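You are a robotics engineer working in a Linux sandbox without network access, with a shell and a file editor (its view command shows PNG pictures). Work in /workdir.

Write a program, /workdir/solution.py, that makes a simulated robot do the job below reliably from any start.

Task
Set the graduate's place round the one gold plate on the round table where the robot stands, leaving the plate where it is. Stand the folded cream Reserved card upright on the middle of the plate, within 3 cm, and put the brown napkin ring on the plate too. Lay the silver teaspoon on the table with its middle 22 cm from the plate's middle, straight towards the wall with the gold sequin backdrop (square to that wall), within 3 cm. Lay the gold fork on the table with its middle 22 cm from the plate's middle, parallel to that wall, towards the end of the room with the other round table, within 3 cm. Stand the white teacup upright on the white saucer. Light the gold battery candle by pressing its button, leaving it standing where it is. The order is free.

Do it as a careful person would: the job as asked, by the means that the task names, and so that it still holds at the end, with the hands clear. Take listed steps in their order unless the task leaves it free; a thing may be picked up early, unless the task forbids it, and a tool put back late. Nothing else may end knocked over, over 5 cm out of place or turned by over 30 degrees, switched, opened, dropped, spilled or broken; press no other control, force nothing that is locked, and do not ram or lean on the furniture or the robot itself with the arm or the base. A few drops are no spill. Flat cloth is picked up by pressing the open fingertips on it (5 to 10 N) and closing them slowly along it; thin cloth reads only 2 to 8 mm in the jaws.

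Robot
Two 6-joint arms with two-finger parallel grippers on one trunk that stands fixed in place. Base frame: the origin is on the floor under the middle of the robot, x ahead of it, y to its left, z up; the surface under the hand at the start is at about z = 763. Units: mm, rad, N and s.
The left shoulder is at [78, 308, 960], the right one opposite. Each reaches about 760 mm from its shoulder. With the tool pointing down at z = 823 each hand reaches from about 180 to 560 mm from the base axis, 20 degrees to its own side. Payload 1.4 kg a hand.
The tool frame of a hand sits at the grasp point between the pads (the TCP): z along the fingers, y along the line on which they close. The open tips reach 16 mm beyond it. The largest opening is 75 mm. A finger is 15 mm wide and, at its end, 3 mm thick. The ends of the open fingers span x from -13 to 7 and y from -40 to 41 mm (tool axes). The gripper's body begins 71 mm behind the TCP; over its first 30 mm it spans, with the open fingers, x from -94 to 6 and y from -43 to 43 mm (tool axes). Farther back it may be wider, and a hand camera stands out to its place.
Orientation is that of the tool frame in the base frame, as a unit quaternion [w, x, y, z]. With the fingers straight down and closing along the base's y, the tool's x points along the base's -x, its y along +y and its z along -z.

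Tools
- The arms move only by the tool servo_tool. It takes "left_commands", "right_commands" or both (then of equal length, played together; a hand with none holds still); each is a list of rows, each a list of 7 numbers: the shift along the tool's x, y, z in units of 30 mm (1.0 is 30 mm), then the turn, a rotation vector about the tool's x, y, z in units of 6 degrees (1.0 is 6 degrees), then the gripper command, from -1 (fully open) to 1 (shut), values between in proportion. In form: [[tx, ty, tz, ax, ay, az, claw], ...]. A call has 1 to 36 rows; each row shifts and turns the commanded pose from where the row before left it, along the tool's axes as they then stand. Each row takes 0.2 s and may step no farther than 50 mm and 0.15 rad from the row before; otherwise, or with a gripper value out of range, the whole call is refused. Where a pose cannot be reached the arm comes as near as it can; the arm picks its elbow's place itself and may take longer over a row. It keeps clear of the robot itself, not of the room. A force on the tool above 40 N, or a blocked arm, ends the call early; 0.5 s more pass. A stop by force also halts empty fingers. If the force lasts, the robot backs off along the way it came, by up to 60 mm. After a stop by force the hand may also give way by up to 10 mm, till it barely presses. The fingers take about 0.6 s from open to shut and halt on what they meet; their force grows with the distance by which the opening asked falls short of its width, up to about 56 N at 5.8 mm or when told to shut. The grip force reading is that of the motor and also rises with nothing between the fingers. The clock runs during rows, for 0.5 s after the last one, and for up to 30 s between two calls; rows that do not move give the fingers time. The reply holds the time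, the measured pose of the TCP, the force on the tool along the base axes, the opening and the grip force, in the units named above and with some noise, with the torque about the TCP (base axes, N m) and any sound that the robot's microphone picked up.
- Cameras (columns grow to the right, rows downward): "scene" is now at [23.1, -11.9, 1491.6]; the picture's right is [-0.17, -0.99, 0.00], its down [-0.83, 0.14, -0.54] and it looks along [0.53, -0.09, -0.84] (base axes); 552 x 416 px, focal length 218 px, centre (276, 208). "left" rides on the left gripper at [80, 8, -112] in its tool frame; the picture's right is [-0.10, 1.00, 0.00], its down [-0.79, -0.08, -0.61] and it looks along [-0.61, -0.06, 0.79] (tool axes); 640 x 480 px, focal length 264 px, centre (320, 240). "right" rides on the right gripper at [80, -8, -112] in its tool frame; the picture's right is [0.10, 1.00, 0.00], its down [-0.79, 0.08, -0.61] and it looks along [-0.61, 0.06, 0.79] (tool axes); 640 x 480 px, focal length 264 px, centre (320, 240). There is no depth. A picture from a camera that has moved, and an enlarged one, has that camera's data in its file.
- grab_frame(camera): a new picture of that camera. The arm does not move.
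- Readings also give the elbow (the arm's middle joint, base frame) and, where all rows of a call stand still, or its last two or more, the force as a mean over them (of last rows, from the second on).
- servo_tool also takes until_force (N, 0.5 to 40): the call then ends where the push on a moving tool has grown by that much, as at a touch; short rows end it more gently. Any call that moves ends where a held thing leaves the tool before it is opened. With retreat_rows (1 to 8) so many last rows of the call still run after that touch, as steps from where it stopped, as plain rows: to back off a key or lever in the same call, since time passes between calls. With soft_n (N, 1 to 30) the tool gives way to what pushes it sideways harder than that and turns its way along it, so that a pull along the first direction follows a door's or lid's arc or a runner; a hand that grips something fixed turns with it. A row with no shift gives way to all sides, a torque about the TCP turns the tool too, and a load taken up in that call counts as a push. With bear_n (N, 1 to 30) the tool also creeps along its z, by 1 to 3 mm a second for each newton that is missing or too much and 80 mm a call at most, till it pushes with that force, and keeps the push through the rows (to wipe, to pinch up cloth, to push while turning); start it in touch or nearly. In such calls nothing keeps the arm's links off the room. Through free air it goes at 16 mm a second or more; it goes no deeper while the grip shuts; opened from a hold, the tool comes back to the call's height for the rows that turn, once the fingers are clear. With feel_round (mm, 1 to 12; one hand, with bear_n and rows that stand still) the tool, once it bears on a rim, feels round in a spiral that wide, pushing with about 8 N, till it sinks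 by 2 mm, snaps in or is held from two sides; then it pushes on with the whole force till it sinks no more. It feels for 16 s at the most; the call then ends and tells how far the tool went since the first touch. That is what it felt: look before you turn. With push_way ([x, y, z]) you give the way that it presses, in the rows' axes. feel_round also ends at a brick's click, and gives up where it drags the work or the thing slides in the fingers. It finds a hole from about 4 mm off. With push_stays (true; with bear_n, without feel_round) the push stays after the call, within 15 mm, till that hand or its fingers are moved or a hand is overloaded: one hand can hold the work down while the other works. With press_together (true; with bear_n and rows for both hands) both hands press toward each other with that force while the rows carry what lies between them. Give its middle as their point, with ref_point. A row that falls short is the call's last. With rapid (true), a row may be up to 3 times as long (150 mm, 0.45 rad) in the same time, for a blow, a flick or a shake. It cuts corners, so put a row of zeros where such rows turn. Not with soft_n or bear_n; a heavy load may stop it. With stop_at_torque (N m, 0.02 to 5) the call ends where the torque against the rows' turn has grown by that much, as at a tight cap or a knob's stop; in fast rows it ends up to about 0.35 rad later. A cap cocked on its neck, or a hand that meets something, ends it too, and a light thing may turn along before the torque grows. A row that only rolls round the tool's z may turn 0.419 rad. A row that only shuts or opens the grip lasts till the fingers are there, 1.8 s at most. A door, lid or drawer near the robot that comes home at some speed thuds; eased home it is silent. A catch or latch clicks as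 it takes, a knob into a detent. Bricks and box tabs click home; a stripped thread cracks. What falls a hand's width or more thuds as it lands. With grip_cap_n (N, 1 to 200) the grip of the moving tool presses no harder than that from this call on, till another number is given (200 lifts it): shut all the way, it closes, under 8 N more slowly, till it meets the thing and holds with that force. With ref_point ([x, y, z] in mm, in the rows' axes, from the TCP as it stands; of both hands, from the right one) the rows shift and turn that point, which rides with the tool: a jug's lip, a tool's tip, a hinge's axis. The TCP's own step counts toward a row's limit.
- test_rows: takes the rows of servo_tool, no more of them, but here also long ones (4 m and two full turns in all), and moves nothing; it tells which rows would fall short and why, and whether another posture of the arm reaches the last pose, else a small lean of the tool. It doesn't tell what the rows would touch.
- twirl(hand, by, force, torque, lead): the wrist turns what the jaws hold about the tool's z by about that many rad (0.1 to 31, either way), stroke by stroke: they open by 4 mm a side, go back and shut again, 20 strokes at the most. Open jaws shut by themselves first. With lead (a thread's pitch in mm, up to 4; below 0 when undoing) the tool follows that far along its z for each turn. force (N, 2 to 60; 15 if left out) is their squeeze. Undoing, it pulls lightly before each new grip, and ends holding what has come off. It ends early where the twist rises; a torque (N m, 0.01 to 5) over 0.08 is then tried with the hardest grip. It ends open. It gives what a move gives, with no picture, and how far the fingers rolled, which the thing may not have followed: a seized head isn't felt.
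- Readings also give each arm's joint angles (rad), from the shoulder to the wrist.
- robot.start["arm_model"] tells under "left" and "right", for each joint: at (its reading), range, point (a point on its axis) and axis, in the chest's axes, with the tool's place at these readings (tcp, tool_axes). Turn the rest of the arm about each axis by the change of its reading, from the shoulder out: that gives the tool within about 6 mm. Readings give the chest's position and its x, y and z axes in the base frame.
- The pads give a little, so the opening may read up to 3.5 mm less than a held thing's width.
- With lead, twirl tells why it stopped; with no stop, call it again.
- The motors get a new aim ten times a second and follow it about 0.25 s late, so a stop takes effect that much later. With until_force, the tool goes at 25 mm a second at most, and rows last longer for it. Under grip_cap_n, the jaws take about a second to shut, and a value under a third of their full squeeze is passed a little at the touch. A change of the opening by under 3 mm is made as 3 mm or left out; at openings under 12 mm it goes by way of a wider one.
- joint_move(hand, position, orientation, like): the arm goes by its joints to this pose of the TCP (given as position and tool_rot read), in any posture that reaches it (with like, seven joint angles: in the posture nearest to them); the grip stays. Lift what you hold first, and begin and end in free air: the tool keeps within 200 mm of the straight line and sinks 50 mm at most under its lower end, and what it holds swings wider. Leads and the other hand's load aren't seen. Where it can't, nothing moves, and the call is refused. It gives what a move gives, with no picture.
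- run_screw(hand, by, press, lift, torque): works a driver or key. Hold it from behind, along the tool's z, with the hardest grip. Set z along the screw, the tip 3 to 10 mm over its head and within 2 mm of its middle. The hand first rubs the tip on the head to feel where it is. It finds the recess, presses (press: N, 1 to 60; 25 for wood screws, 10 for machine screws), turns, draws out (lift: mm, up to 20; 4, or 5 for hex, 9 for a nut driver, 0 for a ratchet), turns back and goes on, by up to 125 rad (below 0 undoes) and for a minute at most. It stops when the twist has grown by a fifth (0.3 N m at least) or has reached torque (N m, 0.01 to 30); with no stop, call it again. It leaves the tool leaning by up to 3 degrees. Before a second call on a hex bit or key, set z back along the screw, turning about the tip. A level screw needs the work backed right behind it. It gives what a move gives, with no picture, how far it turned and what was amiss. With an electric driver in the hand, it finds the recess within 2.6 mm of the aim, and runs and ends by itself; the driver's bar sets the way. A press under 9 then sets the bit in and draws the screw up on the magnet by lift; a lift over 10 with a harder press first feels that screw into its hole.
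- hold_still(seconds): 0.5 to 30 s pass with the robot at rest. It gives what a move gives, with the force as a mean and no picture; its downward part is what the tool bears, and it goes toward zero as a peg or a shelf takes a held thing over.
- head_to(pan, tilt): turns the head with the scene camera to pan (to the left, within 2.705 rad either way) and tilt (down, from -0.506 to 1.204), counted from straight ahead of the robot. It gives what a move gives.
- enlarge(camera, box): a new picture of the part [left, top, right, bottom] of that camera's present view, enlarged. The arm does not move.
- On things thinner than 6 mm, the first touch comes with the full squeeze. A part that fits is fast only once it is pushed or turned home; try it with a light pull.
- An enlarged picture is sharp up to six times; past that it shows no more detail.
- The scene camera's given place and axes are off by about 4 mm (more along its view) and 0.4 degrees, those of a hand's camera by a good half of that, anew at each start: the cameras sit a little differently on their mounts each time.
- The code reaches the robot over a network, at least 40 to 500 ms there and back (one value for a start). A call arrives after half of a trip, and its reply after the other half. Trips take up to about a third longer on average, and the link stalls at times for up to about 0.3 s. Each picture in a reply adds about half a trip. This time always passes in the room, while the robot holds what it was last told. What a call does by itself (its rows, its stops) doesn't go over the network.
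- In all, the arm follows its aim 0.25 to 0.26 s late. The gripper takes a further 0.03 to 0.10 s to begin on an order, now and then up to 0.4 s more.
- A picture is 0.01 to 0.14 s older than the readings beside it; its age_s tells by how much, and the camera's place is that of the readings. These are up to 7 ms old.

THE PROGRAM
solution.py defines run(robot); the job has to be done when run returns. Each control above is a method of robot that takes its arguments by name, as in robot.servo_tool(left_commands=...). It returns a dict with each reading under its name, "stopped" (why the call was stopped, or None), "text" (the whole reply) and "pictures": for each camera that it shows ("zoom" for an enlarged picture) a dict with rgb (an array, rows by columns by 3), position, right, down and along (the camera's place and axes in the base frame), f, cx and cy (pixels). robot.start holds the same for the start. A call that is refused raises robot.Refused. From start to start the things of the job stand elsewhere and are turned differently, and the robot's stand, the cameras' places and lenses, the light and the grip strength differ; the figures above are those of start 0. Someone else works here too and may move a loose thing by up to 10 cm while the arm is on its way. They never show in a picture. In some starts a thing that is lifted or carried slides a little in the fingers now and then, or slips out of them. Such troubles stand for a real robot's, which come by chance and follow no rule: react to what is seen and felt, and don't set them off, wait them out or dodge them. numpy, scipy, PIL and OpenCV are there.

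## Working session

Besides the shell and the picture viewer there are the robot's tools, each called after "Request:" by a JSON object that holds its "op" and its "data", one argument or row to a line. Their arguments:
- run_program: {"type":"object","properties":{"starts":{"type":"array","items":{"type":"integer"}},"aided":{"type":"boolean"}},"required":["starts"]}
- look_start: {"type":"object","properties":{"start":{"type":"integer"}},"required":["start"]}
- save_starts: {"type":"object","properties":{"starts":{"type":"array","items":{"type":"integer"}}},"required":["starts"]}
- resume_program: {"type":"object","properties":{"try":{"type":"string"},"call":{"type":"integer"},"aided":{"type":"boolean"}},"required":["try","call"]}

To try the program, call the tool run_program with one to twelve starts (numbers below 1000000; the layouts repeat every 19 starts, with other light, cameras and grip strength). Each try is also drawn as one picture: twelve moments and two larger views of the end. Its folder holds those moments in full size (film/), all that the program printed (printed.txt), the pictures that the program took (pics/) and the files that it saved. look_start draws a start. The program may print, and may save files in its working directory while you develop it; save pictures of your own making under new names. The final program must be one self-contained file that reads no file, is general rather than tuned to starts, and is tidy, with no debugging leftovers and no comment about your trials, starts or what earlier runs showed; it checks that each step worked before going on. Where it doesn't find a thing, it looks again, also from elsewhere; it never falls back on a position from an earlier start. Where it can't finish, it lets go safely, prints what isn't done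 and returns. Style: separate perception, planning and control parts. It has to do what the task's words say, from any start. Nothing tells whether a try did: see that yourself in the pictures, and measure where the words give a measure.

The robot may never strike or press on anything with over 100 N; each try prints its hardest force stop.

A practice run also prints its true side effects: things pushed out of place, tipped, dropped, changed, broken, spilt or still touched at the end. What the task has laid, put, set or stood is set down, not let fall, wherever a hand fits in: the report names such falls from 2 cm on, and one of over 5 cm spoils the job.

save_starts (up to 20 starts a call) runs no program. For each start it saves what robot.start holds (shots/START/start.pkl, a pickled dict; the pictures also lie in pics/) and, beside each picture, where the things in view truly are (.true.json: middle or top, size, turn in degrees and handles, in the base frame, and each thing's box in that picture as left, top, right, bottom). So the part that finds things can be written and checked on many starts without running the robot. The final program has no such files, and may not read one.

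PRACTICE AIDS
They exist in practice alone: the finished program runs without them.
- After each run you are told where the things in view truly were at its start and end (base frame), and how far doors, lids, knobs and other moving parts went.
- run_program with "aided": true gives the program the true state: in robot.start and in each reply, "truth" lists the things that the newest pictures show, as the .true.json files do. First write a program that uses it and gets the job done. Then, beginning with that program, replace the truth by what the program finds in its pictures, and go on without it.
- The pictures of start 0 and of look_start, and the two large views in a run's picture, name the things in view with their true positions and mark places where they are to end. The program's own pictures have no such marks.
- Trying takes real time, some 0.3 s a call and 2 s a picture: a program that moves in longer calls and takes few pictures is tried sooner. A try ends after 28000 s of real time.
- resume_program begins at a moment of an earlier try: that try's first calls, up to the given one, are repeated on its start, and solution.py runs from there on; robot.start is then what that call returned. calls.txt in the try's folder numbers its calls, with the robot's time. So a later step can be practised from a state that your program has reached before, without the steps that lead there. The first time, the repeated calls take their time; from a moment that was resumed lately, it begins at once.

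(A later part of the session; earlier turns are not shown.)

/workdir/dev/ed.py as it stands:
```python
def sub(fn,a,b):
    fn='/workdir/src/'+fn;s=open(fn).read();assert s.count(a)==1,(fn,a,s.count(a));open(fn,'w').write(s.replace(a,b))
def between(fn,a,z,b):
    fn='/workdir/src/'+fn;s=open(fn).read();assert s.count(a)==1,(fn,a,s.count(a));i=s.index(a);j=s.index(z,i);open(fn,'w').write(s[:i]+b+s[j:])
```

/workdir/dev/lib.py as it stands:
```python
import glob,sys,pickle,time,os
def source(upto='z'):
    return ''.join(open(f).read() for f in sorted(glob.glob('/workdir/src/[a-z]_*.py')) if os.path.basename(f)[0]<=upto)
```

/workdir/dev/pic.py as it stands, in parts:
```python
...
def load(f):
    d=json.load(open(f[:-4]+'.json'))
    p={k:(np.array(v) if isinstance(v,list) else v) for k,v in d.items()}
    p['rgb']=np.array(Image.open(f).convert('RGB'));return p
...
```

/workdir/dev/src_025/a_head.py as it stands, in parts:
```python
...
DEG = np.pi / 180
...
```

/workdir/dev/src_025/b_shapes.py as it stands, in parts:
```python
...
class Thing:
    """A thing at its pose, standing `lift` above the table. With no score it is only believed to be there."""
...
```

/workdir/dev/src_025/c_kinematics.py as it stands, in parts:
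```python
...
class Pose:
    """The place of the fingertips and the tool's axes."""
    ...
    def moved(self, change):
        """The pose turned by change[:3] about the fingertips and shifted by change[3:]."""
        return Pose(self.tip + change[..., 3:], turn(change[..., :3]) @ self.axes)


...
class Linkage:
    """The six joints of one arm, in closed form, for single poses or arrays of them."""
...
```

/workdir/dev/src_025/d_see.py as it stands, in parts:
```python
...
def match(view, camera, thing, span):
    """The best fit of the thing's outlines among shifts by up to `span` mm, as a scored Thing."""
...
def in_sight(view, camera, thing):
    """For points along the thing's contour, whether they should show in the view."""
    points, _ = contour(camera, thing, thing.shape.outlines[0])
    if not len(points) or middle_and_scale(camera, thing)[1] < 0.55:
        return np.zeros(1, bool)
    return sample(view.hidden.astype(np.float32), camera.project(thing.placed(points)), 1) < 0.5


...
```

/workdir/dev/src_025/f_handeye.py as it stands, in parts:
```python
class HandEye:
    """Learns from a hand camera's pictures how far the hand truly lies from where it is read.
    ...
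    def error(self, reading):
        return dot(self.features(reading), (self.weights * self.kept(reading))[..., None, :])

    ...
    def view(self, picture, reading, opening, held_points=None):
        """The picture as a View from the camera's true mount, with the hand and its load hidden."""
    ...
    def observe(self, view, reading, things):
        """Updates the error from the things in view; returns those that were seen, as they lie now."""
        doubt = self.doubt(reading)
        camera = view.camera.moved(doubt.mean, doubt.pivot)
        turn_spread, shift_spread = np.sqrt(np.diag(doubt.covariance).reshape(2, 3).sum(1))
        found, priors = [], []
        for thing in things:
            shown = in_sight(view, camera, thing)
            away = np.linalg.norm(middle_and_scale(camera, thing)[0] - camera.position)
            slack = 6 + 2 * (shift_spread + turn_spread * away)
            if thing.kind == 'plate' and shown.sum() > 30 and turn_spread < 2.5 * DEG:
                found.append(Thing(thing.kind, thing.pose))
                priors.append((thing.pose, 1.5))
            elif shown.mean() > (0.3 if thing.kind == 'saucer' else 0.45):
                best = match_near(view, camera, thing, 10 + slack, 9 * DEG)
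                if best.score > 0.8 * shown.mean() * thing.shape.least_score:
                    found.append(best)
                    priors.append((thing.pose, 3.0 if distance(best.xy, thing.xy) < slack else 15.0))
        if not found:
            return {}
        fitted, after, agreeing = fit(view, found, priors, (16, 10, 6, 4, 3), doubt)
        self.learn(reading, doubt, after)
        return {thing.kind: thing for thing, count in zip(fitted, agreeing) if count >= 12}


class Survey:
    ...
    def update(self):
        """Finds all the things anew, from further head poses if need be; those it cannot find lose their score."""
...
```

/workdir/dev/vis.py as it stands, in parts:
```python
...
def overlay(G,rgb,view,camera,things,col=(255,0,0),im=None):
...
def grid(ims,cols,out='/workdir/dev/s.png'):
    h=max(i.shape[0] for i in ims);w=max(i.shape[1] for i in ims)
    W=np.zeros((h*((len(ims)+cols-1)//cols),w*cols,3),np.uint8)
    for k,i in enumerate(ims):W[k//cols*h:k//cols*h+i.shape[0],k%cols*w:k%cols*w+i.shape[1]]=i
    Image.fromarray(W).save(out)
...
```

View /workdir/dev/s.png

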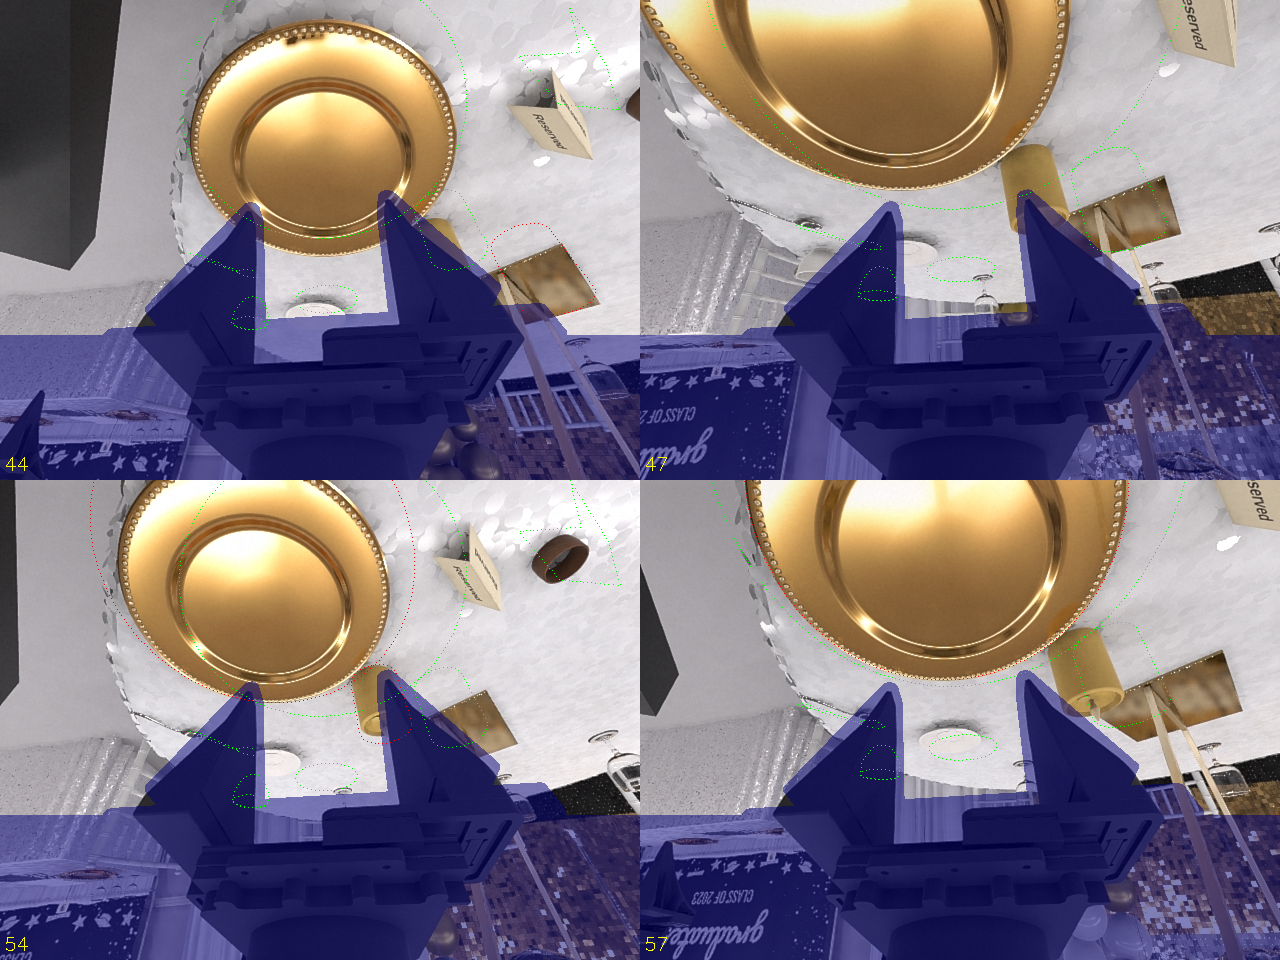

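```bash
cd /workdir/dev; python3 - <<'E'
from ed import *
sub('f_handeye.py','''            if thing.kind == 'plate' and shown.sum() > 30 and turn_spread < 2.5 * DEG:
                found.append(Thing(thing.kind, thing.pose))
''','''            if thing.kind == 'plate' and shown.sum() > 30:
                near = thing if turn_spread < 2.5 * DEG else match(view, camera, thing, 10 + slack)
                found.append(Thing(thing.kind, near.pose))
''')
E
cat > t_cal.py <<'E'
from lib import *
exec(source('h'))
np.set_printoptions(precision=1,suppress=True,linewidth=220)
_E=np.array([1/DEG]*3+[1]*3)
_fit=fit;last={}
def fit(view,things,priors,reaches,doubt=None):
    r=_fit(view,things,priors,reaches,doubt)
    cam=view.camera.moved(r[1].mean,r[1].pivot)
    last.clear();last.update({t.kind:(c,int(in_sight(view,cam,t).sum())) for t,c in zip(r[0],r[2])});return r
for d in sorted(sum([glob.glob(f'/workdir/runs/{a}_start*') for a in sys.argv[1:]],[])):
    recs,pics=pickle.load(open(d+'/looks.pkl','rb'))
    for hand in('right','left'):
        R=[r for r in recs if r['hand']==hand];eye=HandEye(Linkage(1 if hand=='left' else -1));out=d[14:]+' '+hand[0]
        for i,r in enumerate(R[:3]):
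            p=dict(pics[r['n']]);p['rgb']=cv2.imdecode(p['png'],1);eye.mounts=[r['mount']]
            reading=Pose(r['tip'],r['axes']);v=eye.view(p,reading,min(r['opening'],73.9),r['held'])
            T=[Thing(*t,score=1) for t in r['things'] if i or t[0]=='plate']
            e0=eye.error(reading);last.clear();seen=eye.observe(v,reading,T);e=eye.error(reading)
            a,b=last.get('plate',(0,1));dd=(e-r['e1'])*_E;inn=(e-e0)*_E
            out+=f' | {a/max(b,1):.2f} n{len(seen)} inn {np.linalg.norm(inn[:3]):.1f} {np.linalg.norm(inn[3:]):2.0f} d {np.linalg.norm(dd[:3]):.1f} {np.linalg.norm(dd[3:]):2.0f}'
        print(out,flush=True)
E
(python3 t_cal.py 031 016 > cal_a.txt &  python3 t_cal.py 025 017 > cal_b.txt; wait); cat cal_a.txt cal_b.txt
```

```text
016_start42 r | 0.87 n1 inn 2.2  2 d 3.2  3 | 0.92 n3 inn 3.1  3 d 0.5  3 | 0.89 n4 inn 1.0  8 d 0.1  0
016_start42 l | 0.93 n1 inn 2.2 19 d 2.3  6 | 0.90 n3 inn 1.6  2 d 0.5  1 | 0.60 n4 inn 1.2 14 d 0.6  4
016_start43 r | 0.87 n1 inn 1.6 10 d 0.6  2 | 0.92 n4 inn 0.7  1 d 0.1  1 | 0.82 n3 inn 1.0  6 d 0.6  1
016_start43 l | 0.93 n1 inn 2.6 13 d 0.9  2 | 0.83 n2 inn 1.6  3 d 0.1  0 | 0.63 n4 inn 0.9  8 d 0.5  1
016_start44 r | 0.92 n1 inn 2.3  7 d 1.7  2 | 0.95 n3 inn 1.9  4 d 0.0  0 | 0.91 n4 inn 0.9  5 d 0.0  0
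016_start44 l | 0.91 n1 inn 6.9 20 d 0.5  3 | 0.89 n3 inn 0.5  3 d 0.4  1 | 1.00 n3 inn 1.9 10 d 0.1  0
016_start45 r | 0.91 n1 inn 1.7  8 d 1.2  6 | 0.95 n3 inn 0.9  3 d 0.6  3 | 0.72 n3 inn 2.1 10 d 0.4  1
016_start45 l | 0.92 n1 inn 3.4 13 d 1.1  1 | 0.86 n2 inn 1.3  2 d 0.1  0 | 0.70 n4 inn 1.0 11 d 0.0  0
016_start46 r | 0.84 n1 inn 2.4 17 d 2.0  5 | 0.92 n3 inn 1.6  1 d 0.5  3 | 0.91 n4 inn 1.5  8 d 0.3  2
016_start46 l | 0.92 n1 inn 4.8  9 d 1.6  0 | 0.87 n3 inn 2.2  4 d 0.3  1 | 0.67 n3 inn 1.8  7 d 0.2  2
016_start47 r | 0.87 n1 inn 1.5 18 d 2.1 10 | 0.93 n3 inn 1.7  4 d 0.5  3 | 0.85 n3 inn 1.7  9 d 0.3  2
016_start47 l | 0.94 n1 inn 0.6 12 d 2.2  5 | 0.88 n3 inn 1.9  6 d 0.2  1 | 0.83 n3 inn 1.4  8 d 0.1  0
016_start48 r | 0.87 n1 inn 3.1  5 d 3.0  5 | 0.92 n3 inn 3.2  4 d 0.3  0 | 0.93 n4 inn 0.7  6 d 0.0  0
016_start48 l | 0.89 n1 inn 2.3 17 d 2.6  5 | 0.87 n3 inn 2.6  5 d 0.4  1 | 0.00 n1 inn 0.8 11 d 0.3  0
016_start49 r | 0.94 n1 inn 3.9 13 d 2.5  6 | 0.96 n2 inn 1.6  3 d 0.5  4 | 0.92 n5 inn 1.0  6 d 0.1  0
016_start49 l | 0.90 n1 inn 2.4  9 d 1.9  2 | 0.93 n3 inn 2.3  4 d 0.1  0 | 0.00 n2 inn 0.4  5 d 0.1  0
016_start50 r | 0.39 n1 inn 7.2 73 d 5.0 64 | 0.57 n2 inn 3.9  8 d 5.1 59 | 0.00 n1 inn 0.9  6 d 1.3 72
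016_start50 l | 0.96 n1 inn 1.1  7 d 1.4  1 | 0.89 n3 inn 2.0  4 d 0.1  0 | 0.78 n3 inn 0.7  6 d 0.0  0
016_start51 r | 0.88 n1 inn 2.3  3 d 0.2  2 | 0.94 n3 inn 0.4  1 d 0.1  1 | 0.96 n3 inn 0.2  4 d 0.3  1
016_start51 l | 0.94 n1 inn 2.1  2 d 2.4  3 | 0.81 n3 inn 2.2  5 d 0.3  1 | 0.59 n4 inn 1.1  4 d 0.1  0
016_start52 r | 0.85 n1 inn 2.8  8 d 2.9  8 | 0.93 n4 inn 2.8  7 d 0.2  2 | 0.89 n5 inn 1.0 12 d 0.1  0
016_start52 l | 0.94 n1 inn 2.8  4 d 1.6  2 | 0.85 n3 inn 1.9  2 d 0.1  1 | 0.00 n2 inn 0.5  4 d 0.0  0
016_start53 r | 0.88 n1 inn 6.1 14 d 1.2  5 | 0.93 n3 inn 0.9  4 d 0.4  2 | 0.88 n6 inn 1.4 12 d 0.0  0
016_start53 l | 0.97 n1 inn 3.2  7 d 0.7  2 | 0.88 n3 inn 0.6  1 d 0.2  1 | 0.00 n1 inn 0.5  5 d 0.2  0
031_start110 r | 0.88 n1 inn 6.0  7 d 1.2  2 | 0.93 n3 inn 1.0  4 d 0.3  2 | 0.88 n6 inn 1.2 14 d 0.0  0
031_start110 l | 0.93 n1 inn 2.6  4 d 1.1  4 | 0.92 n3 inn 1.3  2 d 0.3  1 | 0.89 n4 inn 0.5  3 d 0.1  0
031_start114 r | 0.90 n1 inn 3.5  7 d 1.3  3 | 0.94 n3 inn 1.2  4 d 0.4  2 | 0.89 n6 inn 1.3 14 d 0.1  0
031_start114 l | 0.92 n1 inn 3.0  5 d 1.4  3 | 0.91 n3 inn 1.4  1 d 0.1  1 | 0.89 n4 inn 0.5  3 d 0.0  0
031_start124 r | 0.92 n1 inn 1.9  2 d 3.4  6 | 0.92 n3 inn 2.9  6 d 0.4  1 | 0.68 n5 inn 1.2  5 d 0.4  2
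031_start124 l | 0.53 n1 inn 0.9 30 d 4.2 14 | 0.91 n3 inn 4.1  4 d 1.3  8 | 0.00 n1 inn 1.5 20 d 1.4  3
031_start129 r | 0.88 n1 inn 6.1  7 d 1.6  4 | 0.92 n3 inn 1.4  3 d 0.5  3 | 0.87 n5 inn 1.6 16 d 0.1  0
031_start129 l | 0.94 n1 inn 2.5  6 d 1.5  4 | 0.90 n2 inn 1.5  2 d 0.4  1 | 0.90 n4 inn 0.5  2 d 0.1  0
031_start151 r | 0.89 n1 inn 2.7 17 d 3.3  4 | 0.93 n3 inn 2.8  2 d 0.3  1 | 0.80 n4 inn 1.7 14 d 0.4  1
031_start151 l | 0.92 n1 inn 3.3 24 d 7.9 65 | 0.89 n3 inn 1.8  8 d 9.8 66 | 0.90 n4 inn 0.5  2 d 2.8 53
031_start158 r | 0.81 n1 inn 1.3  6 d 2.3  4 | 0.93 n3 inn 2.1  8 d 0.2  1 | 0.93 n4 inn 0.9  5 d 0.0  0
031_start158 l | 0.92 n1 inn 6.4 22 d 0.7  2 | 0.81 n2 inn 1.0  4 d 0.7  2 | 0.98 n4 inn 1.6  7 d 0.1  0
031_start160 r | 0.95 n1 inn 0.7  7 d 0.8  3 | 0.98 n3 inn 0.9  3 d 0.3  2 | 0.87 n5 inn 1.2  6 d 0.2  2
031_start160 l | 0.95 n1 inn 4.5  4 d 1.1  0 | 0.90 n3 inn 1.8  3 d 0.0  0 | 0.99 n3 inn 0.5  9 d 0.0  0
031_start162 r | 0.91 n1 inn 1.7  7 d 2.0  3 | 0.92 n3 inn 1.4  6 d 0.3  1 | 0.70 n5 inn 1.0  6 d 0.6  2
031_start162 l | 0.90 n1 inn 2.5 10 d 3.2  5 | 0.86 n3 inn 3.0  6 d 0.3  1 | 0.00 n1 inn 1.0 12 d 0.3  0
031_start166 r | 0.79 n1 inn 2.8 12 d 1.5  4 | 0.93 n3 inn 1.4  3 d 0.8  4 | 0.78 n4 inn 1.7 10 d 0.3  1
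031_start166 l | 0.97 n1 inn 2.9  8 d 1.0  1 | 0.86 n3 inn 1.6  2 d 0.0  0 | 0.00 n2 inn 0.5  2 d 0.0  0
031_start177 r | 0.94 n1 inn 2.5  6 d 1.8  1 | 0.93 n3 inn 1.7  2 d 0.2  1 | 0.89 n5 inn 0.7  3 d 0.0  0
031_start177 l | 0.95 n1 inn 7.1 21 d 0.6  1 | 0.92 n3 inn 1.1  3 d 0.3  1 | 0.95 n4 inn 1.0  9 d 0.1  0
031_start194 r | 0.87 n1 inn 1.4 10 d 2.6  3 | 0.96 n3 inn 2.6  3 d 0.5  3 | 0.76 n4 inn 0.7  5 d 0.5  2
031_start194 l | 0.90 n1 inn 2.2 12 d 0.7  3 | 0.89 n3 inn 0.6  1 d 0.1  1 | 0.86 n3 inn 0.9  9 d 0.2  1
031_start196 r | 0.91 n1 inn 2.0  5 d 2.7  4 | 0.95 n4 inn 2.7  5 d 0.1  0 | 0.92 n4 inn 0.9  4 d 0.0  0
031_start196 l | 0.92 n1 inn 6.5 25 d 0.8  2 | 0.91 n3 inn 1.0  4 d 0.3  1 | 0.95 n4 inn 1.1  8 d 0.1  0
017_start46 r | 0.85 n1 inn 1.7 15 d 1.4  3 | 0.91 n3 inn 1.0  2 d 0.3  2 | 0.92 n4 inn 1.4  7 d 0.1  2
017_start46 l | 0.92 n1 inn 4.9  9 d 1.5  0 | 0.84 n3 inn 2.4  5 d 0.2  1 | 0.70 n3 inn 1.8  7 d 0.3  2
017_start54 r | 0.93 n1 inn 0.4  6 d 1.8  3 | 0.94 n2 inn 1.7  2 d 0.2  1 | 0.88 n4 inn 0.5  2 d 0.1  0
017_start54 l | 0.89 n1 inn 3.0 16 d 4.9  8 | 0.83 n2 inn 4.1  7 d 1.0  1 | 0.94 n4 inn 0.6 10 d 1.2  2
017_start55 r | 0.88 n1 inn 5.3 13 d 2.7 11 | 0.96 n4 inn 2.3 10 d 0.5  3 | 0.73 n3 inn 1.0  6 d 0.5  2
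017_start55 l | 0.95 n1 inn 1.7 10 d 0.5  0 | 0.84 n2 inn 0.5  2 d 0.1  0 | 0.49 n4 inn 0.9  8 d 0.4  0
017_start56 r | 0.88 n1 inn 1.3  7 d 1.0  6 | 0.95 n2 inn 0.9  5 d 0.4  3 | 0.83 n3 inn 1.9 14 d 0.1  0
017_start56 l | 0.94 n1 inn 3.4 12 d 1.4  1 | 0.94 n3 inn 1.5  3 d 0.1  0 | 0.87 n4 inn 2.5 10 d 1.1  5
017_start57 r | 0.87 n1 inn 3.7 10 d 2.6  3 | 0.95 n4 inn 2.6  2 d 0.6  4 | 0.78 n6 inn 1.7  9 d 0.1  0
017_start57 l | 0.92 n1 inn 2.8  6 d 2.4  6 | 0.87 n3 inn 2.0  2 d 0.7  1 | 0.00 n1 inn 0.3  5 d 0.7  0
017_start58 r | 0.19 n1 inn 7.7 44 d 5.1 34 | 0.90 n2 inn 4.8 26 d 0.6  5 | 0.15 n1 inn 0.5  3 d 5.7 26
017_start58 l | 0.97 n1 inn 2.3  8 d 2.5  4 | 0.88 n3 inn 2.6  6 d 0.4  1 | 0.91 n4 inn 1.6  8 d 0.1  0
017_start59 r | 0.93 n1 inn 2.9  4 d 1.2  3 | 0.93 n4 inn 0.8  3 d 0.2  1 | 0.92 n4 inn 0.6  4 d 0.1  0
017_start59 l | 0.92 n1 inn 1.5  6 d 2.2  2 | 0.90 n3 inn 2.0  4 d 0.2  0 | 0.76 n4 inn 1.6  5 d 0.0  0
017_start60 r | 0.94 n1 inn 1.9 11 d 1.5  5 | 0.95 n4 inn 1.3  2 d 0.3  2 | 0.87 n4 inn 0.7  7 d 0.3  0
017_start60 l | 0.94 n1 inn 1.9 10 d 0.2  1 | 0.92 n2 inn 0.4  1 d 0.2  0 | 0.00 n2 inn 0.4  7 d 0.1  0
017_start61 r | 0.85 n1 inn 1.6 11 d 2.7  2 | 0.93 n4 inn 2.7  3 d 0.4  2 | 0.90 n5 inn 0.7  6 d 0.1  0
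017_start61 l | 0.93 n1 inn 2.9 15 d 0.7  2 | 0.93 n3 inn 0.7  3 d 0.2  0 | 0.76 n4 inn 1.0  8 d 1.1  3
017_start62 r | 0.87 n1 inn 1.6  2 d 0.4  2 | 0.92 n4 inn 0.6  1 d 0.1  1 | 0.85 n3 inn 0.8  6 d 0.3  1
017_start62 l | 0.93 n1 inn 2.1  6 d 0.9  0 | 0.84 n2 inn 1.4  1 d 0.1  0 | 0.00 n1 inn 0.4  6 d 0.2  0
017_start63 r | 0.92 n1 inn 2.1  5 d 2.7  4 | 0.93 n3 inn 2.2  6 d 0.3  1 | 0.94 n5 inn 0.9  1 d 0.1  0
017_start63 l | 0.53 n1 inn 3.8 28 d 3.9 14 | 0.84 n3 inn 3.0  8 d 1.1  6 | 0.91 n4 inn 2.4 15 d 0.5  2
017_start64 r | 0.88 n1 inn 1.4 13 d 2.5  4 | 0.93 n3 inn 2.3  2 d 0.6  3 | 0.77 n4 inn 1.7  9 d 0.2  1
017_start64 l | 0.91 n1 inn 3.1 14 d 0.8  0 | 0.91 n2 inn 1.3  2 d 0.1  0 | 0.75 n4 inn 1.4  6 d 0.0  0
025_start65 r | 0.88 n1 inn 1.3  7 d 1.7  1 | 0.92 n4 inn 1.8  2 d 0.2  1 | 0.89 n5 inn 0.9  2 d 0.2  2
025_start65 l | 0.94 n1 inn 4.3  8 d 2.2  1 | 0.88 n3 inn 3.0  4 d 0.0  0 | 0.97 n3 inn 0.7  9 d 0.0  0
025_start66 r | 0.87 n1 inn 1.1 12 d 1.7  7 | 0.96 n3 inn 1.6  5 d 0.3  3 | 0.80 n4 inn 1.6  7 d 0.5  2
025_start66 l | 0.93 n1 inn 0.6  9 d 2.1  4 | 0.87 n3 inn 1.7  4 d 0.4  1 | 0.97 n3 inn 1.5  6 d 0.1  0
025_start67 r | 0.84 n1 inn 3.6  3 d 3.8  7 | 0.93 n3 inn 3.5  3 d 0.8  5 | 0.73 n5 inn 1.5 10 d 0.7  2
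025_start67 l | 0.92 n1 inn 2.5 15 d 2.8  6 | 0.86 n2 inn 2.7  5 d 0.5  1 | 0.00 n1 inn 0.7 10 d 0.3  0
025_start68 r | 0.84 n1 inn 2.7  8 d 0.8  2 | 0.95 n2 inn 0.3  4 d 0.1  1 | 0.90 n6 inn 0.8  3 d 0.0  0
025_start68 l | 0.90 n1 inn 2.7 12 d 1.4  2 | 0.91 n3 inn 1.6  5 d 0.2  0 | 0.67 n5 inn 0.7  5 d 0.1  1
025_start69 r | 0.42 n1 inn 7.7 74 d 5.5 61 | 0.58 n2 inn 4.5  9 d 5.4 59 | 0.00 n2 inn 2.6 23 d 1.4 48
025_start69 l | 0.94 n1 inn 1.2  4 d 0.8  1 | 0.90 n3 inn 1.3  0 d 0.1  1 | 0.99 n2 inn 0.7  5 d 0.1  0
025_start70 r | 0.82 n1 inn 2.3  6 d 0.8  2 | 0.93 n3 inn 0.8  3 d 0.1  0 | 0.91 n4 inn 0.9  5 d 0.2  2
025_start70 l | 0.95 n1 inn 2.2 10 d 2.8  6 | 0.83 n3 inn 2.5  4 d 0.2  1 | 0.00 n2 inn 0.4  6 d 0.1  0
025_start71 r | 0.92 n1 inn 3.1  4 d 2.0  2 | 0.94 n4 inn 2.1  3 d 0.0  0 | 0.79 n4 inn 1.5  9 d 0.4  2
025_start71 l | 0.94 n1 inn 2.6  2 d 1.0  1 | 0.89 n3 inn 1.6  2 d 0.1  0 | 0.00 n2 inn 0.3  4 d 0.1  0
025_start72 r | 0.90 n1 inn 5.7 13 d 1.2  5 | 0.94 n3 inn 1.0  4 d 0.4  2 | 0.88 n6 inn 1.4 11 d 0.1  0
025_start72 l | 0.93 n1 inn 2.9  5 d 0.8  3 | 0.92 n3 inn 0.4  1 d 0.5  2 | 0.93 n4 inn 0.6  2 d 0.0  1
025_start73 r | 0.87 n1 inn 0.9  6 d 1.6  6 | 0.94 n2 inn 1.2  4 d 0.5  2 | 0.85 n4 inn 1.1  6 d 0.1  0
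025_start73 l | 0.89 n1 inn 3.4 16 d 5.3 10 | 0.86 n2 inn 4.4  8 d 1.2  2 | 0.93 n4 inn 2.2  8 d 0.0  1
025_start74 r | 0.88 n1 inn 5.7  8 d 2.7  9 | 0.93 n4 inn 2.3 10 d 0.4  3 | 0.91 n4 inn 2.3 11 d 0.5  2
025_start74 l | 0.94 n1 inn 1.6 10 d 0.5  1 | 0.85 n2 inn 0.3  1 d 0.3  1 | 0.00 n1 inn 0.8 10 d 1.1  2
025_start75 r | 0.19 n1 inn 7.5 44 d 6.5 27 | 0.94 n2 inn 5.2 26 d 2.3  2 | 0.80 n4 inn 1.4 10 d 0.3  1
025_start75 l | 0.90 n1 inn 2.8 16 d 1.6  1 | 0.91 n3 inn 1.6  5 d 0.1  0 | 0.93 n3 inn 1.3  3 d 0.0  0
025_start76 r | 0.89 n1 inn 3.5  7 d 1.4  5 | 0.93 n3 inn 1.3  4 d 0.6  4 | 0.86 n4 inn 1.6 13 d 0.1  1
025_start76 l | 0.94 n1 inn 2.9  4 d 1.3  3 | 0.90 n3 inn 1.3  1 d 0.2  1 | 0.87 n4 inn 0.6  3 d 0.0  0
```

```bash
cd /workdir/dev; cat > t_cal2.py <<'E'
from lib import *
exec(source('h'))
import vis
ims=[]
for name,hand in (('016_start50','right'),('017_start58','right'),('031_start124','left'),('017_start63','left'),('025_start75','right'),('025_start69','right')):
    recs,pics=pickle.load(open(f'/workdir/runs/{name}/looks.pkl','rb'))
    r=[r for r in recs if r['hand']==hand][0];eye=HandEye(Linkage(1 if hand=='left' else -1))
    p=dict(pics[r['n']]);p['rgb']=cv2.imdecode(p['png'],1);eye.mounts=[r['mount']]
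    reading=Pose(r['tip'],r['axes']);v=eye.view(p,reading,73.9,None)
    T=[Thing(*t,score=1) for t in r['things'] if t[0]=='plate']
    m=match(v,v.camera,T[0],120);print(name,m.score,m.xy-T[0].xy,[(dz,round(match(v,v.camera,replace(T[0],lift=dz),120).score,2)) for dz in(-30,-15,0,15,30)],r['e1']*([57]*3+[1]*3))
    tone=np.repeat((v.tone('gold',1)*255).astype(np.uint8)[...,None],3,2)
    im=vis.overlay(globals(),tone//2+p['rgb']//3,v,v.camera,T,(0,255,0))
    im=vis.overlay(globals(),p['rgb'],v,v.camera,[m],(0,255,255),im)
    seen=eye.observe(v,reading,T)
    im=vis.overlay(globals(),p['rgb'],v,v.camera.moved(eye.error(reading),reading.tip),list(seen.values()),(255,0,0),im)
    ims.append(im)
vis.grid(ims,3)
E
python3 t_cal2.py
```

```text
016_start50 0.3288988769054413 [43.37709412 39.29864942] [(-30, 0.5), (-15, 0.43), (0, 0.33), (15, 0.28), (30, 0.23)] [ -0.80899102   5.07232357  -3.01747967  -1.97567015 -13.21846115
   0.66569916]
017_start58 0.28411486744880676 [54.69182801 19.91869904] [(-30, 0.41), (-15, 0.34), (0, 0.28), (15, 0.23), (30, 0.21)] [-0.70242435  2.4751628  -0.18765422 -9.54610534 -4.01403405 -3.77007127]
031_start124 0.3398198187351227 [ 25.40704166 -64.69736087] [(-30, 0.45), (-15, 0.42), (0, 0.34), (15, 0.27), (30, 0.22)] [ 2.60226212  0.76618202 -2.54020073  2.41365368 17.86500152 -3.71064502]
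017_start63 0.33184054493904114 [ 41.0175914  -94.25983513] [(-30, 0.4), (-15, 0.39), (0, 0.33), (15, 0.28), (30, 0.24)] [ 0.96959102  6.33435428  3.36554374  3.68690418 23.72026757 -7.4865172 ]
025_start75 0.2987551689147949 [54.43877481 23.12640208] [(-30, 0.43), (-15, 0.37), (0, 0.3), (15, 0.26), (30, 0.21)] [  0.40626816   1.65945914  -0.81899946 -15.13877672 -10.04710093
   0.33864015]
025_start69 0.3205740749835968 [51.230971   47.64847495] [(-30, 0.46), (-15, 0.39), (0, 0.32), (15, 0.27), (30, 0.23)] [ -0.92735741   5.19435246  -3.0515951   -5.81010602 -15.66414158
   0.40055088]
```

View /workdir/dev/s.png

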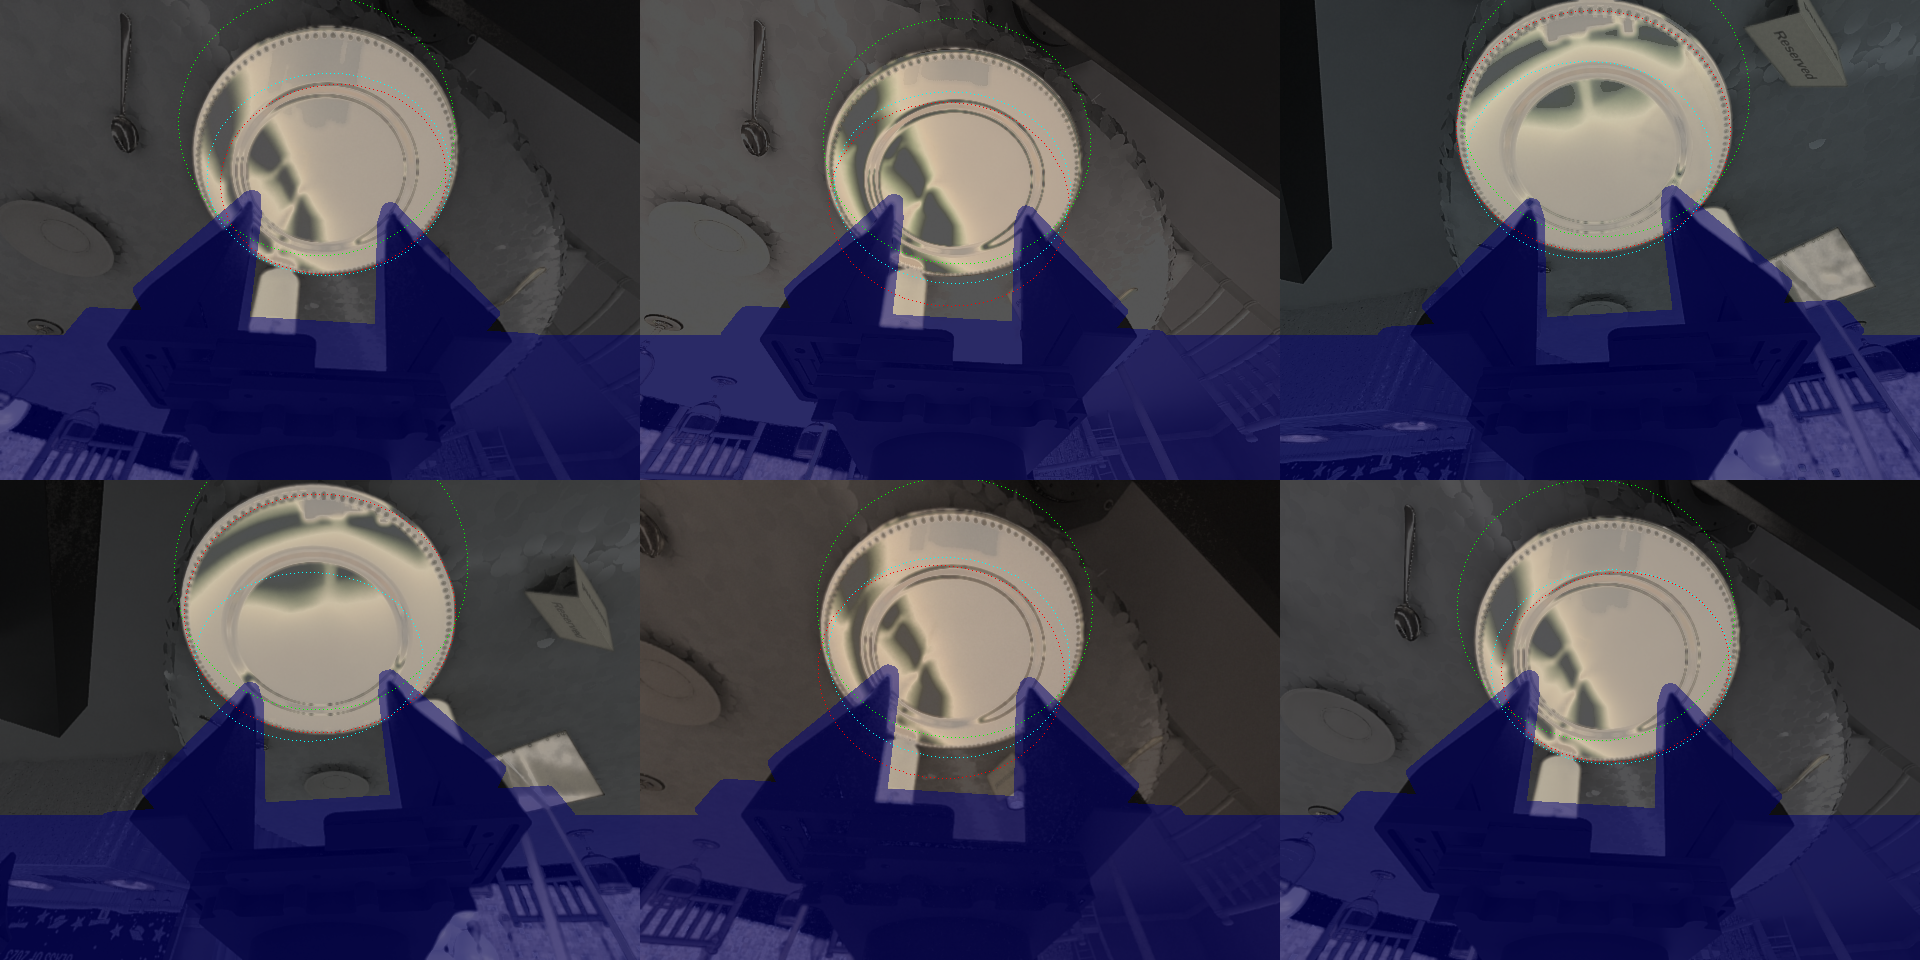

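```bash
cd /workdir/dev; python3 - <<'E'
from ed import *
sub('f_handeye.py','''                near = thing if turn_spread < 2.5 * DEG else match(view, camera, thing, 10 + slack)
                found.append(Thing(thing.kind, near.pose))
''','''                found.append(Thing(thing.kind, thing.pose))
''')
sub('f_handeye.py','''        fitted, after, agreeing = fit(view, found, priors, (16, 10, 6, 4, 3), doubt)
''','''        reaches = (80, 50, 28) * int(turn_spread > 2.5 * DEG) + (16, 10, 6, 4, 3)
        fitted, after, agreeing = fit(view, found, priors, reaches, doubt)
''')
E
sed -i 's/e0=eye.error(reading);last.clear()/ts=np.sqrt(np.diag(__import__("copy").deepcopy(eye).doubt(reading).covariance)[:3].sum())\/DEG;e0=eye.error(reading);last.clear()/; s/ | {a\/max(b,1):.2f} n/ | t{ts:.1f} {a\/max(b,1):.2f} n/' t_cal.py
(python3 t_cal.py 031 016 > cal_a.txt &  python3 t_cal.py 025 017 > cal_b.txt; wait); cat cal_a.txt cal_b.txt | sort -k5,5n | cut -c1-140 | head -12;  cat cal_a.txt cal_b.txt | awk '{print $4, $14,$15, $22,$23, $25}' | sort -k4,4n | tail -8
```

```text
031_start196 r | t5.8 0.73 n1 inn 2.4 11 d 3.2  6 | t2.1 0.94 n4 inn 3.2  4 d 0.2  2 | t1.7 0.92 n4 inn 0.9  5 d 0.1  0
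017_start58 r | t5.8 0.81 n1 inn 4.4 19 d 3.8 10 | t2.2 0.90 n3 inn 3.6  6 d 1.0  7 | t0.9 0.85 n2 inn 0.5  2 d 0.2  0
031_start158 r | t5.8 0.82 n1 inn 1.6  3 d 2.6  4 | t2.1 0.95 n4 inn 2.5  6 d 0.2  1 | t1.7 0.93 n4 inn 0.9  5 d 0.1  0
016_start53 r | t5.8 0.83 n1 inn 5.1 17 d 2.3  4 | t2.1 0.93 n3 inn 2.1  3 d 0.5  3 | t2.0 0.89 n6 inn 0.6  9 d 0.1  0
025_start70 r | t5.8 0.83 n1 inn 2.3  6 d 0.8  2 | t2.1 0.94 n3 inn 0.7  2 d 0.1  0 | t2.7 0.91 n4 inn 0.9  5 d 0.2  2
016_start52 r | t5.8 0.84 n1 inn 2.9  8 d 2.9  8 | t2.2 0.93 n4 inn 2.8  7 d 0.2  2 | t2.0 0.88 n5 inn 1.0 12 d 0.1  0
025_start68 r | t5.8 0.84 n1 inn 2.7  8 d 0.7  2 | t2.1 0.95 n2 inn 0.3  4 d 0.2  1 | t1.7 0.90 n6 inn 0.8  3 d 0.0  0
031_start162 r | t5.8 0.84 n1 inn 2.9 10 d 3.6  6 | t2.1 0.95 n3 inn 2.9  4 d 0.7  4 | t2.7 0.71 n5 inn 1.2  9 d 0.7  2
025_start67 r | t5.8 0.85 n1 inn 3.6  3 d 4.0  7 | t2.1 0.93 n3 inn 3.7  3 d 0.8  5 | t2.6 0.73 n5 inn 1.5 10 d 0.7  2
017_start55 r | t5.8 0.86 n1 inn 5.5 13 d 2.4 10 | t2.2 0.95 n4 inn 2.0 10 d 0.5  3 | t1.5 0.74 n4 inn 1.1  5 d 0.3  3
016_start42 r | t5.8 0.87 n1 inn 2.3  2 d 3.2  3 | t2.1 0.92 n3 inn 3.1  3 d 0.5  3 | t1.7 0.88 n4 inn 1.0  8 d 0.1  0
016_start43 r | t5.8 0.87 n1 inn 1.6 10 d 0.6  2 | t2.1 0.93 n4 inn 0.7  1 d 0.1  1 | t2.8 0.82 n3 inn 1.0  6 d 0.6  1
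t5.8 t2.1 0.94 4 | 0.92
t5.8 t2.1 0.95 4 | 0.71
t5.8 t2.1 0.95 4 | 0.81
t5.8 t2.2 0.92 4 | 0.84
t5.8 t2.2 0.94 4 | 0.85
t5.8 t2.1 0.93 5 | 0.73
t5.8 t2.2 0.90 7 | 0.85
t5.8 t1.9 0.89 66 | 0.90
```

```bash
cd /workdir/dev; python3 - <<'E'
from ed import *
sub('f_handeye.py','''        reaches = (80, 50, 28) * int(turn_spread > 2.5 * DEG) + (16, 10, 6, 4, 3)
''','''        reaches = [reach for reach in (72, 48, 28, 16, 10, 6, 4, 3) if reach <= max(16, 750 * turn_spread)]
''')
E
cat > t_replay.py <<'E'
from lib import *
exec(source('h'))
np.set_printoptions(precision=1,suppress=True,linewidth=220)
_E=np.array([1/DEG]*3+[1]*3)
_fit=fit;last={}
def fit(view,things,priors,reaches,doubt=None):
    r=_fit(view,things,priors,reaches,doubt)
    cam=view.camera.moved(r[1].mean,r[1].pivot)
    last.clear();last.update({t.kind:(c,int(in_sight(view,cam,t).sum())) for t,c in zip(r[0],r[2])});return r
for d in sorted(sum([glob.glob(f'/workdir/runs/{a}_start*') for a in sys.argv[1:]],[])):
    recs,pics=pickle.load(open(d+'/looks.pkl','rb'))
    for hand in('right','left'):
        R=[r for r in recs if r['hand']==hand];eye=HandEye(Linkage(1 if hand=='left' else -1))
        for i,r in enumerate(R):
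            p=dict(pics[r['n']]);p['rgb']=cv2.imdecode(p['png'],1);eye.mounts=[r['mount']]
            reading=Pose(r['tip'],r['axes']);v=eye.view(p,reading,min(r['opening'],73.9),r['held'])
            T=[Thing(*t,score=1) for t in r['things'] if i or t[0]=='plate']
            e0=eye.error(reading);last.clear();seen=eye.observe(v,reading,T);e=eye.error(reading)
            dd=(e-r['e1'])*_E;inn=(e-e0)*_E
            print(d[14:],hand[0],i,r['n'],f'inn {np.linalg.norm(inn[:3]):.1f} {np.linalg.norm(inn[3:]):2.0f} d {np.linalg.norm(dd[:3]):.1f} {np.linalg.norm(dd[3:]):2.0f} dz {dd[5]:.0f}','lost' if set(t[0] for t in r['seen'])-set(seen) else 'same',' '.join(f'{k}:{a}/{b}' for k,(a,b) in last.items()),flush=True)
E
(python3 t_replay.py 031 > rep_a.txt &  python3 t_replay.py 025 > rep_b.txt; wait); cat rep_a.txt rep_b.txt | wc -l; cat rep_a.txt rep_b.txt | awk '$3>0 && $1!="031_start151"' | sort -k10,10n | tail -14;  cat rep_a.txt rep_b.txt | awk '$3==0' | sort -k10,10n | tail -4; grep -c lost rep_a.txt rep_b.txt
```

```text
525
025_start66 r 1 37 inn 1.5  5 d 0.3  3 dz -0 lost plate:154/162 candle:20/31 saucer:59/61
025_start67 r 4 69 inn 1.1  4 d 0.7  3 dz -0 same plate:108/153 candle:65/101
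025_start69 r 1 37 inn 2.9  4 d 1.0  3 dz -0 same plate:159/168 candle:19/33 card:53/57
025_start74 r 1 37 inn 2.2 10 d 0.4  3 dz -0 same plate:158/168 candle:25/37 saucer:61/63 card:28/35
025_start75 r 1 37 inn 1.0  3 d 0.5  3 dz -0 same plate:154/163 candle:26/33
031_start129 r 1 37 inn 1.5  3 d 0.5  3 dz -0 same plate:159/170 candle:28/39 card:24/24
031_start166 r 1 37 inn 1.4  3 d 0.9  3 dz -1 lost plate:158/167 candle:23/34 card:56/58
031_start166 r 4 69 inn 0.8  5 d 0.5  3 dz 0 same plate:112/158 candle:72/98
031_start194 r 1 37 inn 2.7  3 d 0.5  3 dz -0 same plate:155/163 candle:26/34 card:28/32
031_start196 r 1 37 inn 2.7  5 d 0.4  3 dz 0 same plate:157/165 candle:22/33 saucer:54/59 card:21/23
025_start76 r 1 37 inn 1.4  4 d 0.6  4 dz -0 lost plate:156/165 candle:28/38 card:25/25
031_start129 r 4 197 inn 1.1  9 d 1.3  4 dz 2 same plate:68/114 candle:52/53 saucer:117/119 fork:28/127
031_start162 r 1 37 inn 2.6  3 d 0.6  4 dz -0 same plate:155/165 candle:28/38 card:36/37
025_start67 r 1 37 inn 3.6  3 d 0.8  5 dz -0 same plate:154/166 candle:27/37 card:36/40
025_start74 r 0 34 inn 5.7  8 d 2.6  9 dz -1 lost plate:152/171
031_start151 r 0 34 inn 2.4 10 d 1.4  9 dz 0 lost plate:170/176
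025_start73 l 0 44 inn 3.4 16 d 5.2 10 dz 0 lost plate:153/174
031_start151 l 0 44 inn 3.3 24 d 7.9 65 dz 31 lost plate:161/174
rep_a.txt:31
rep_b.txt:36
```

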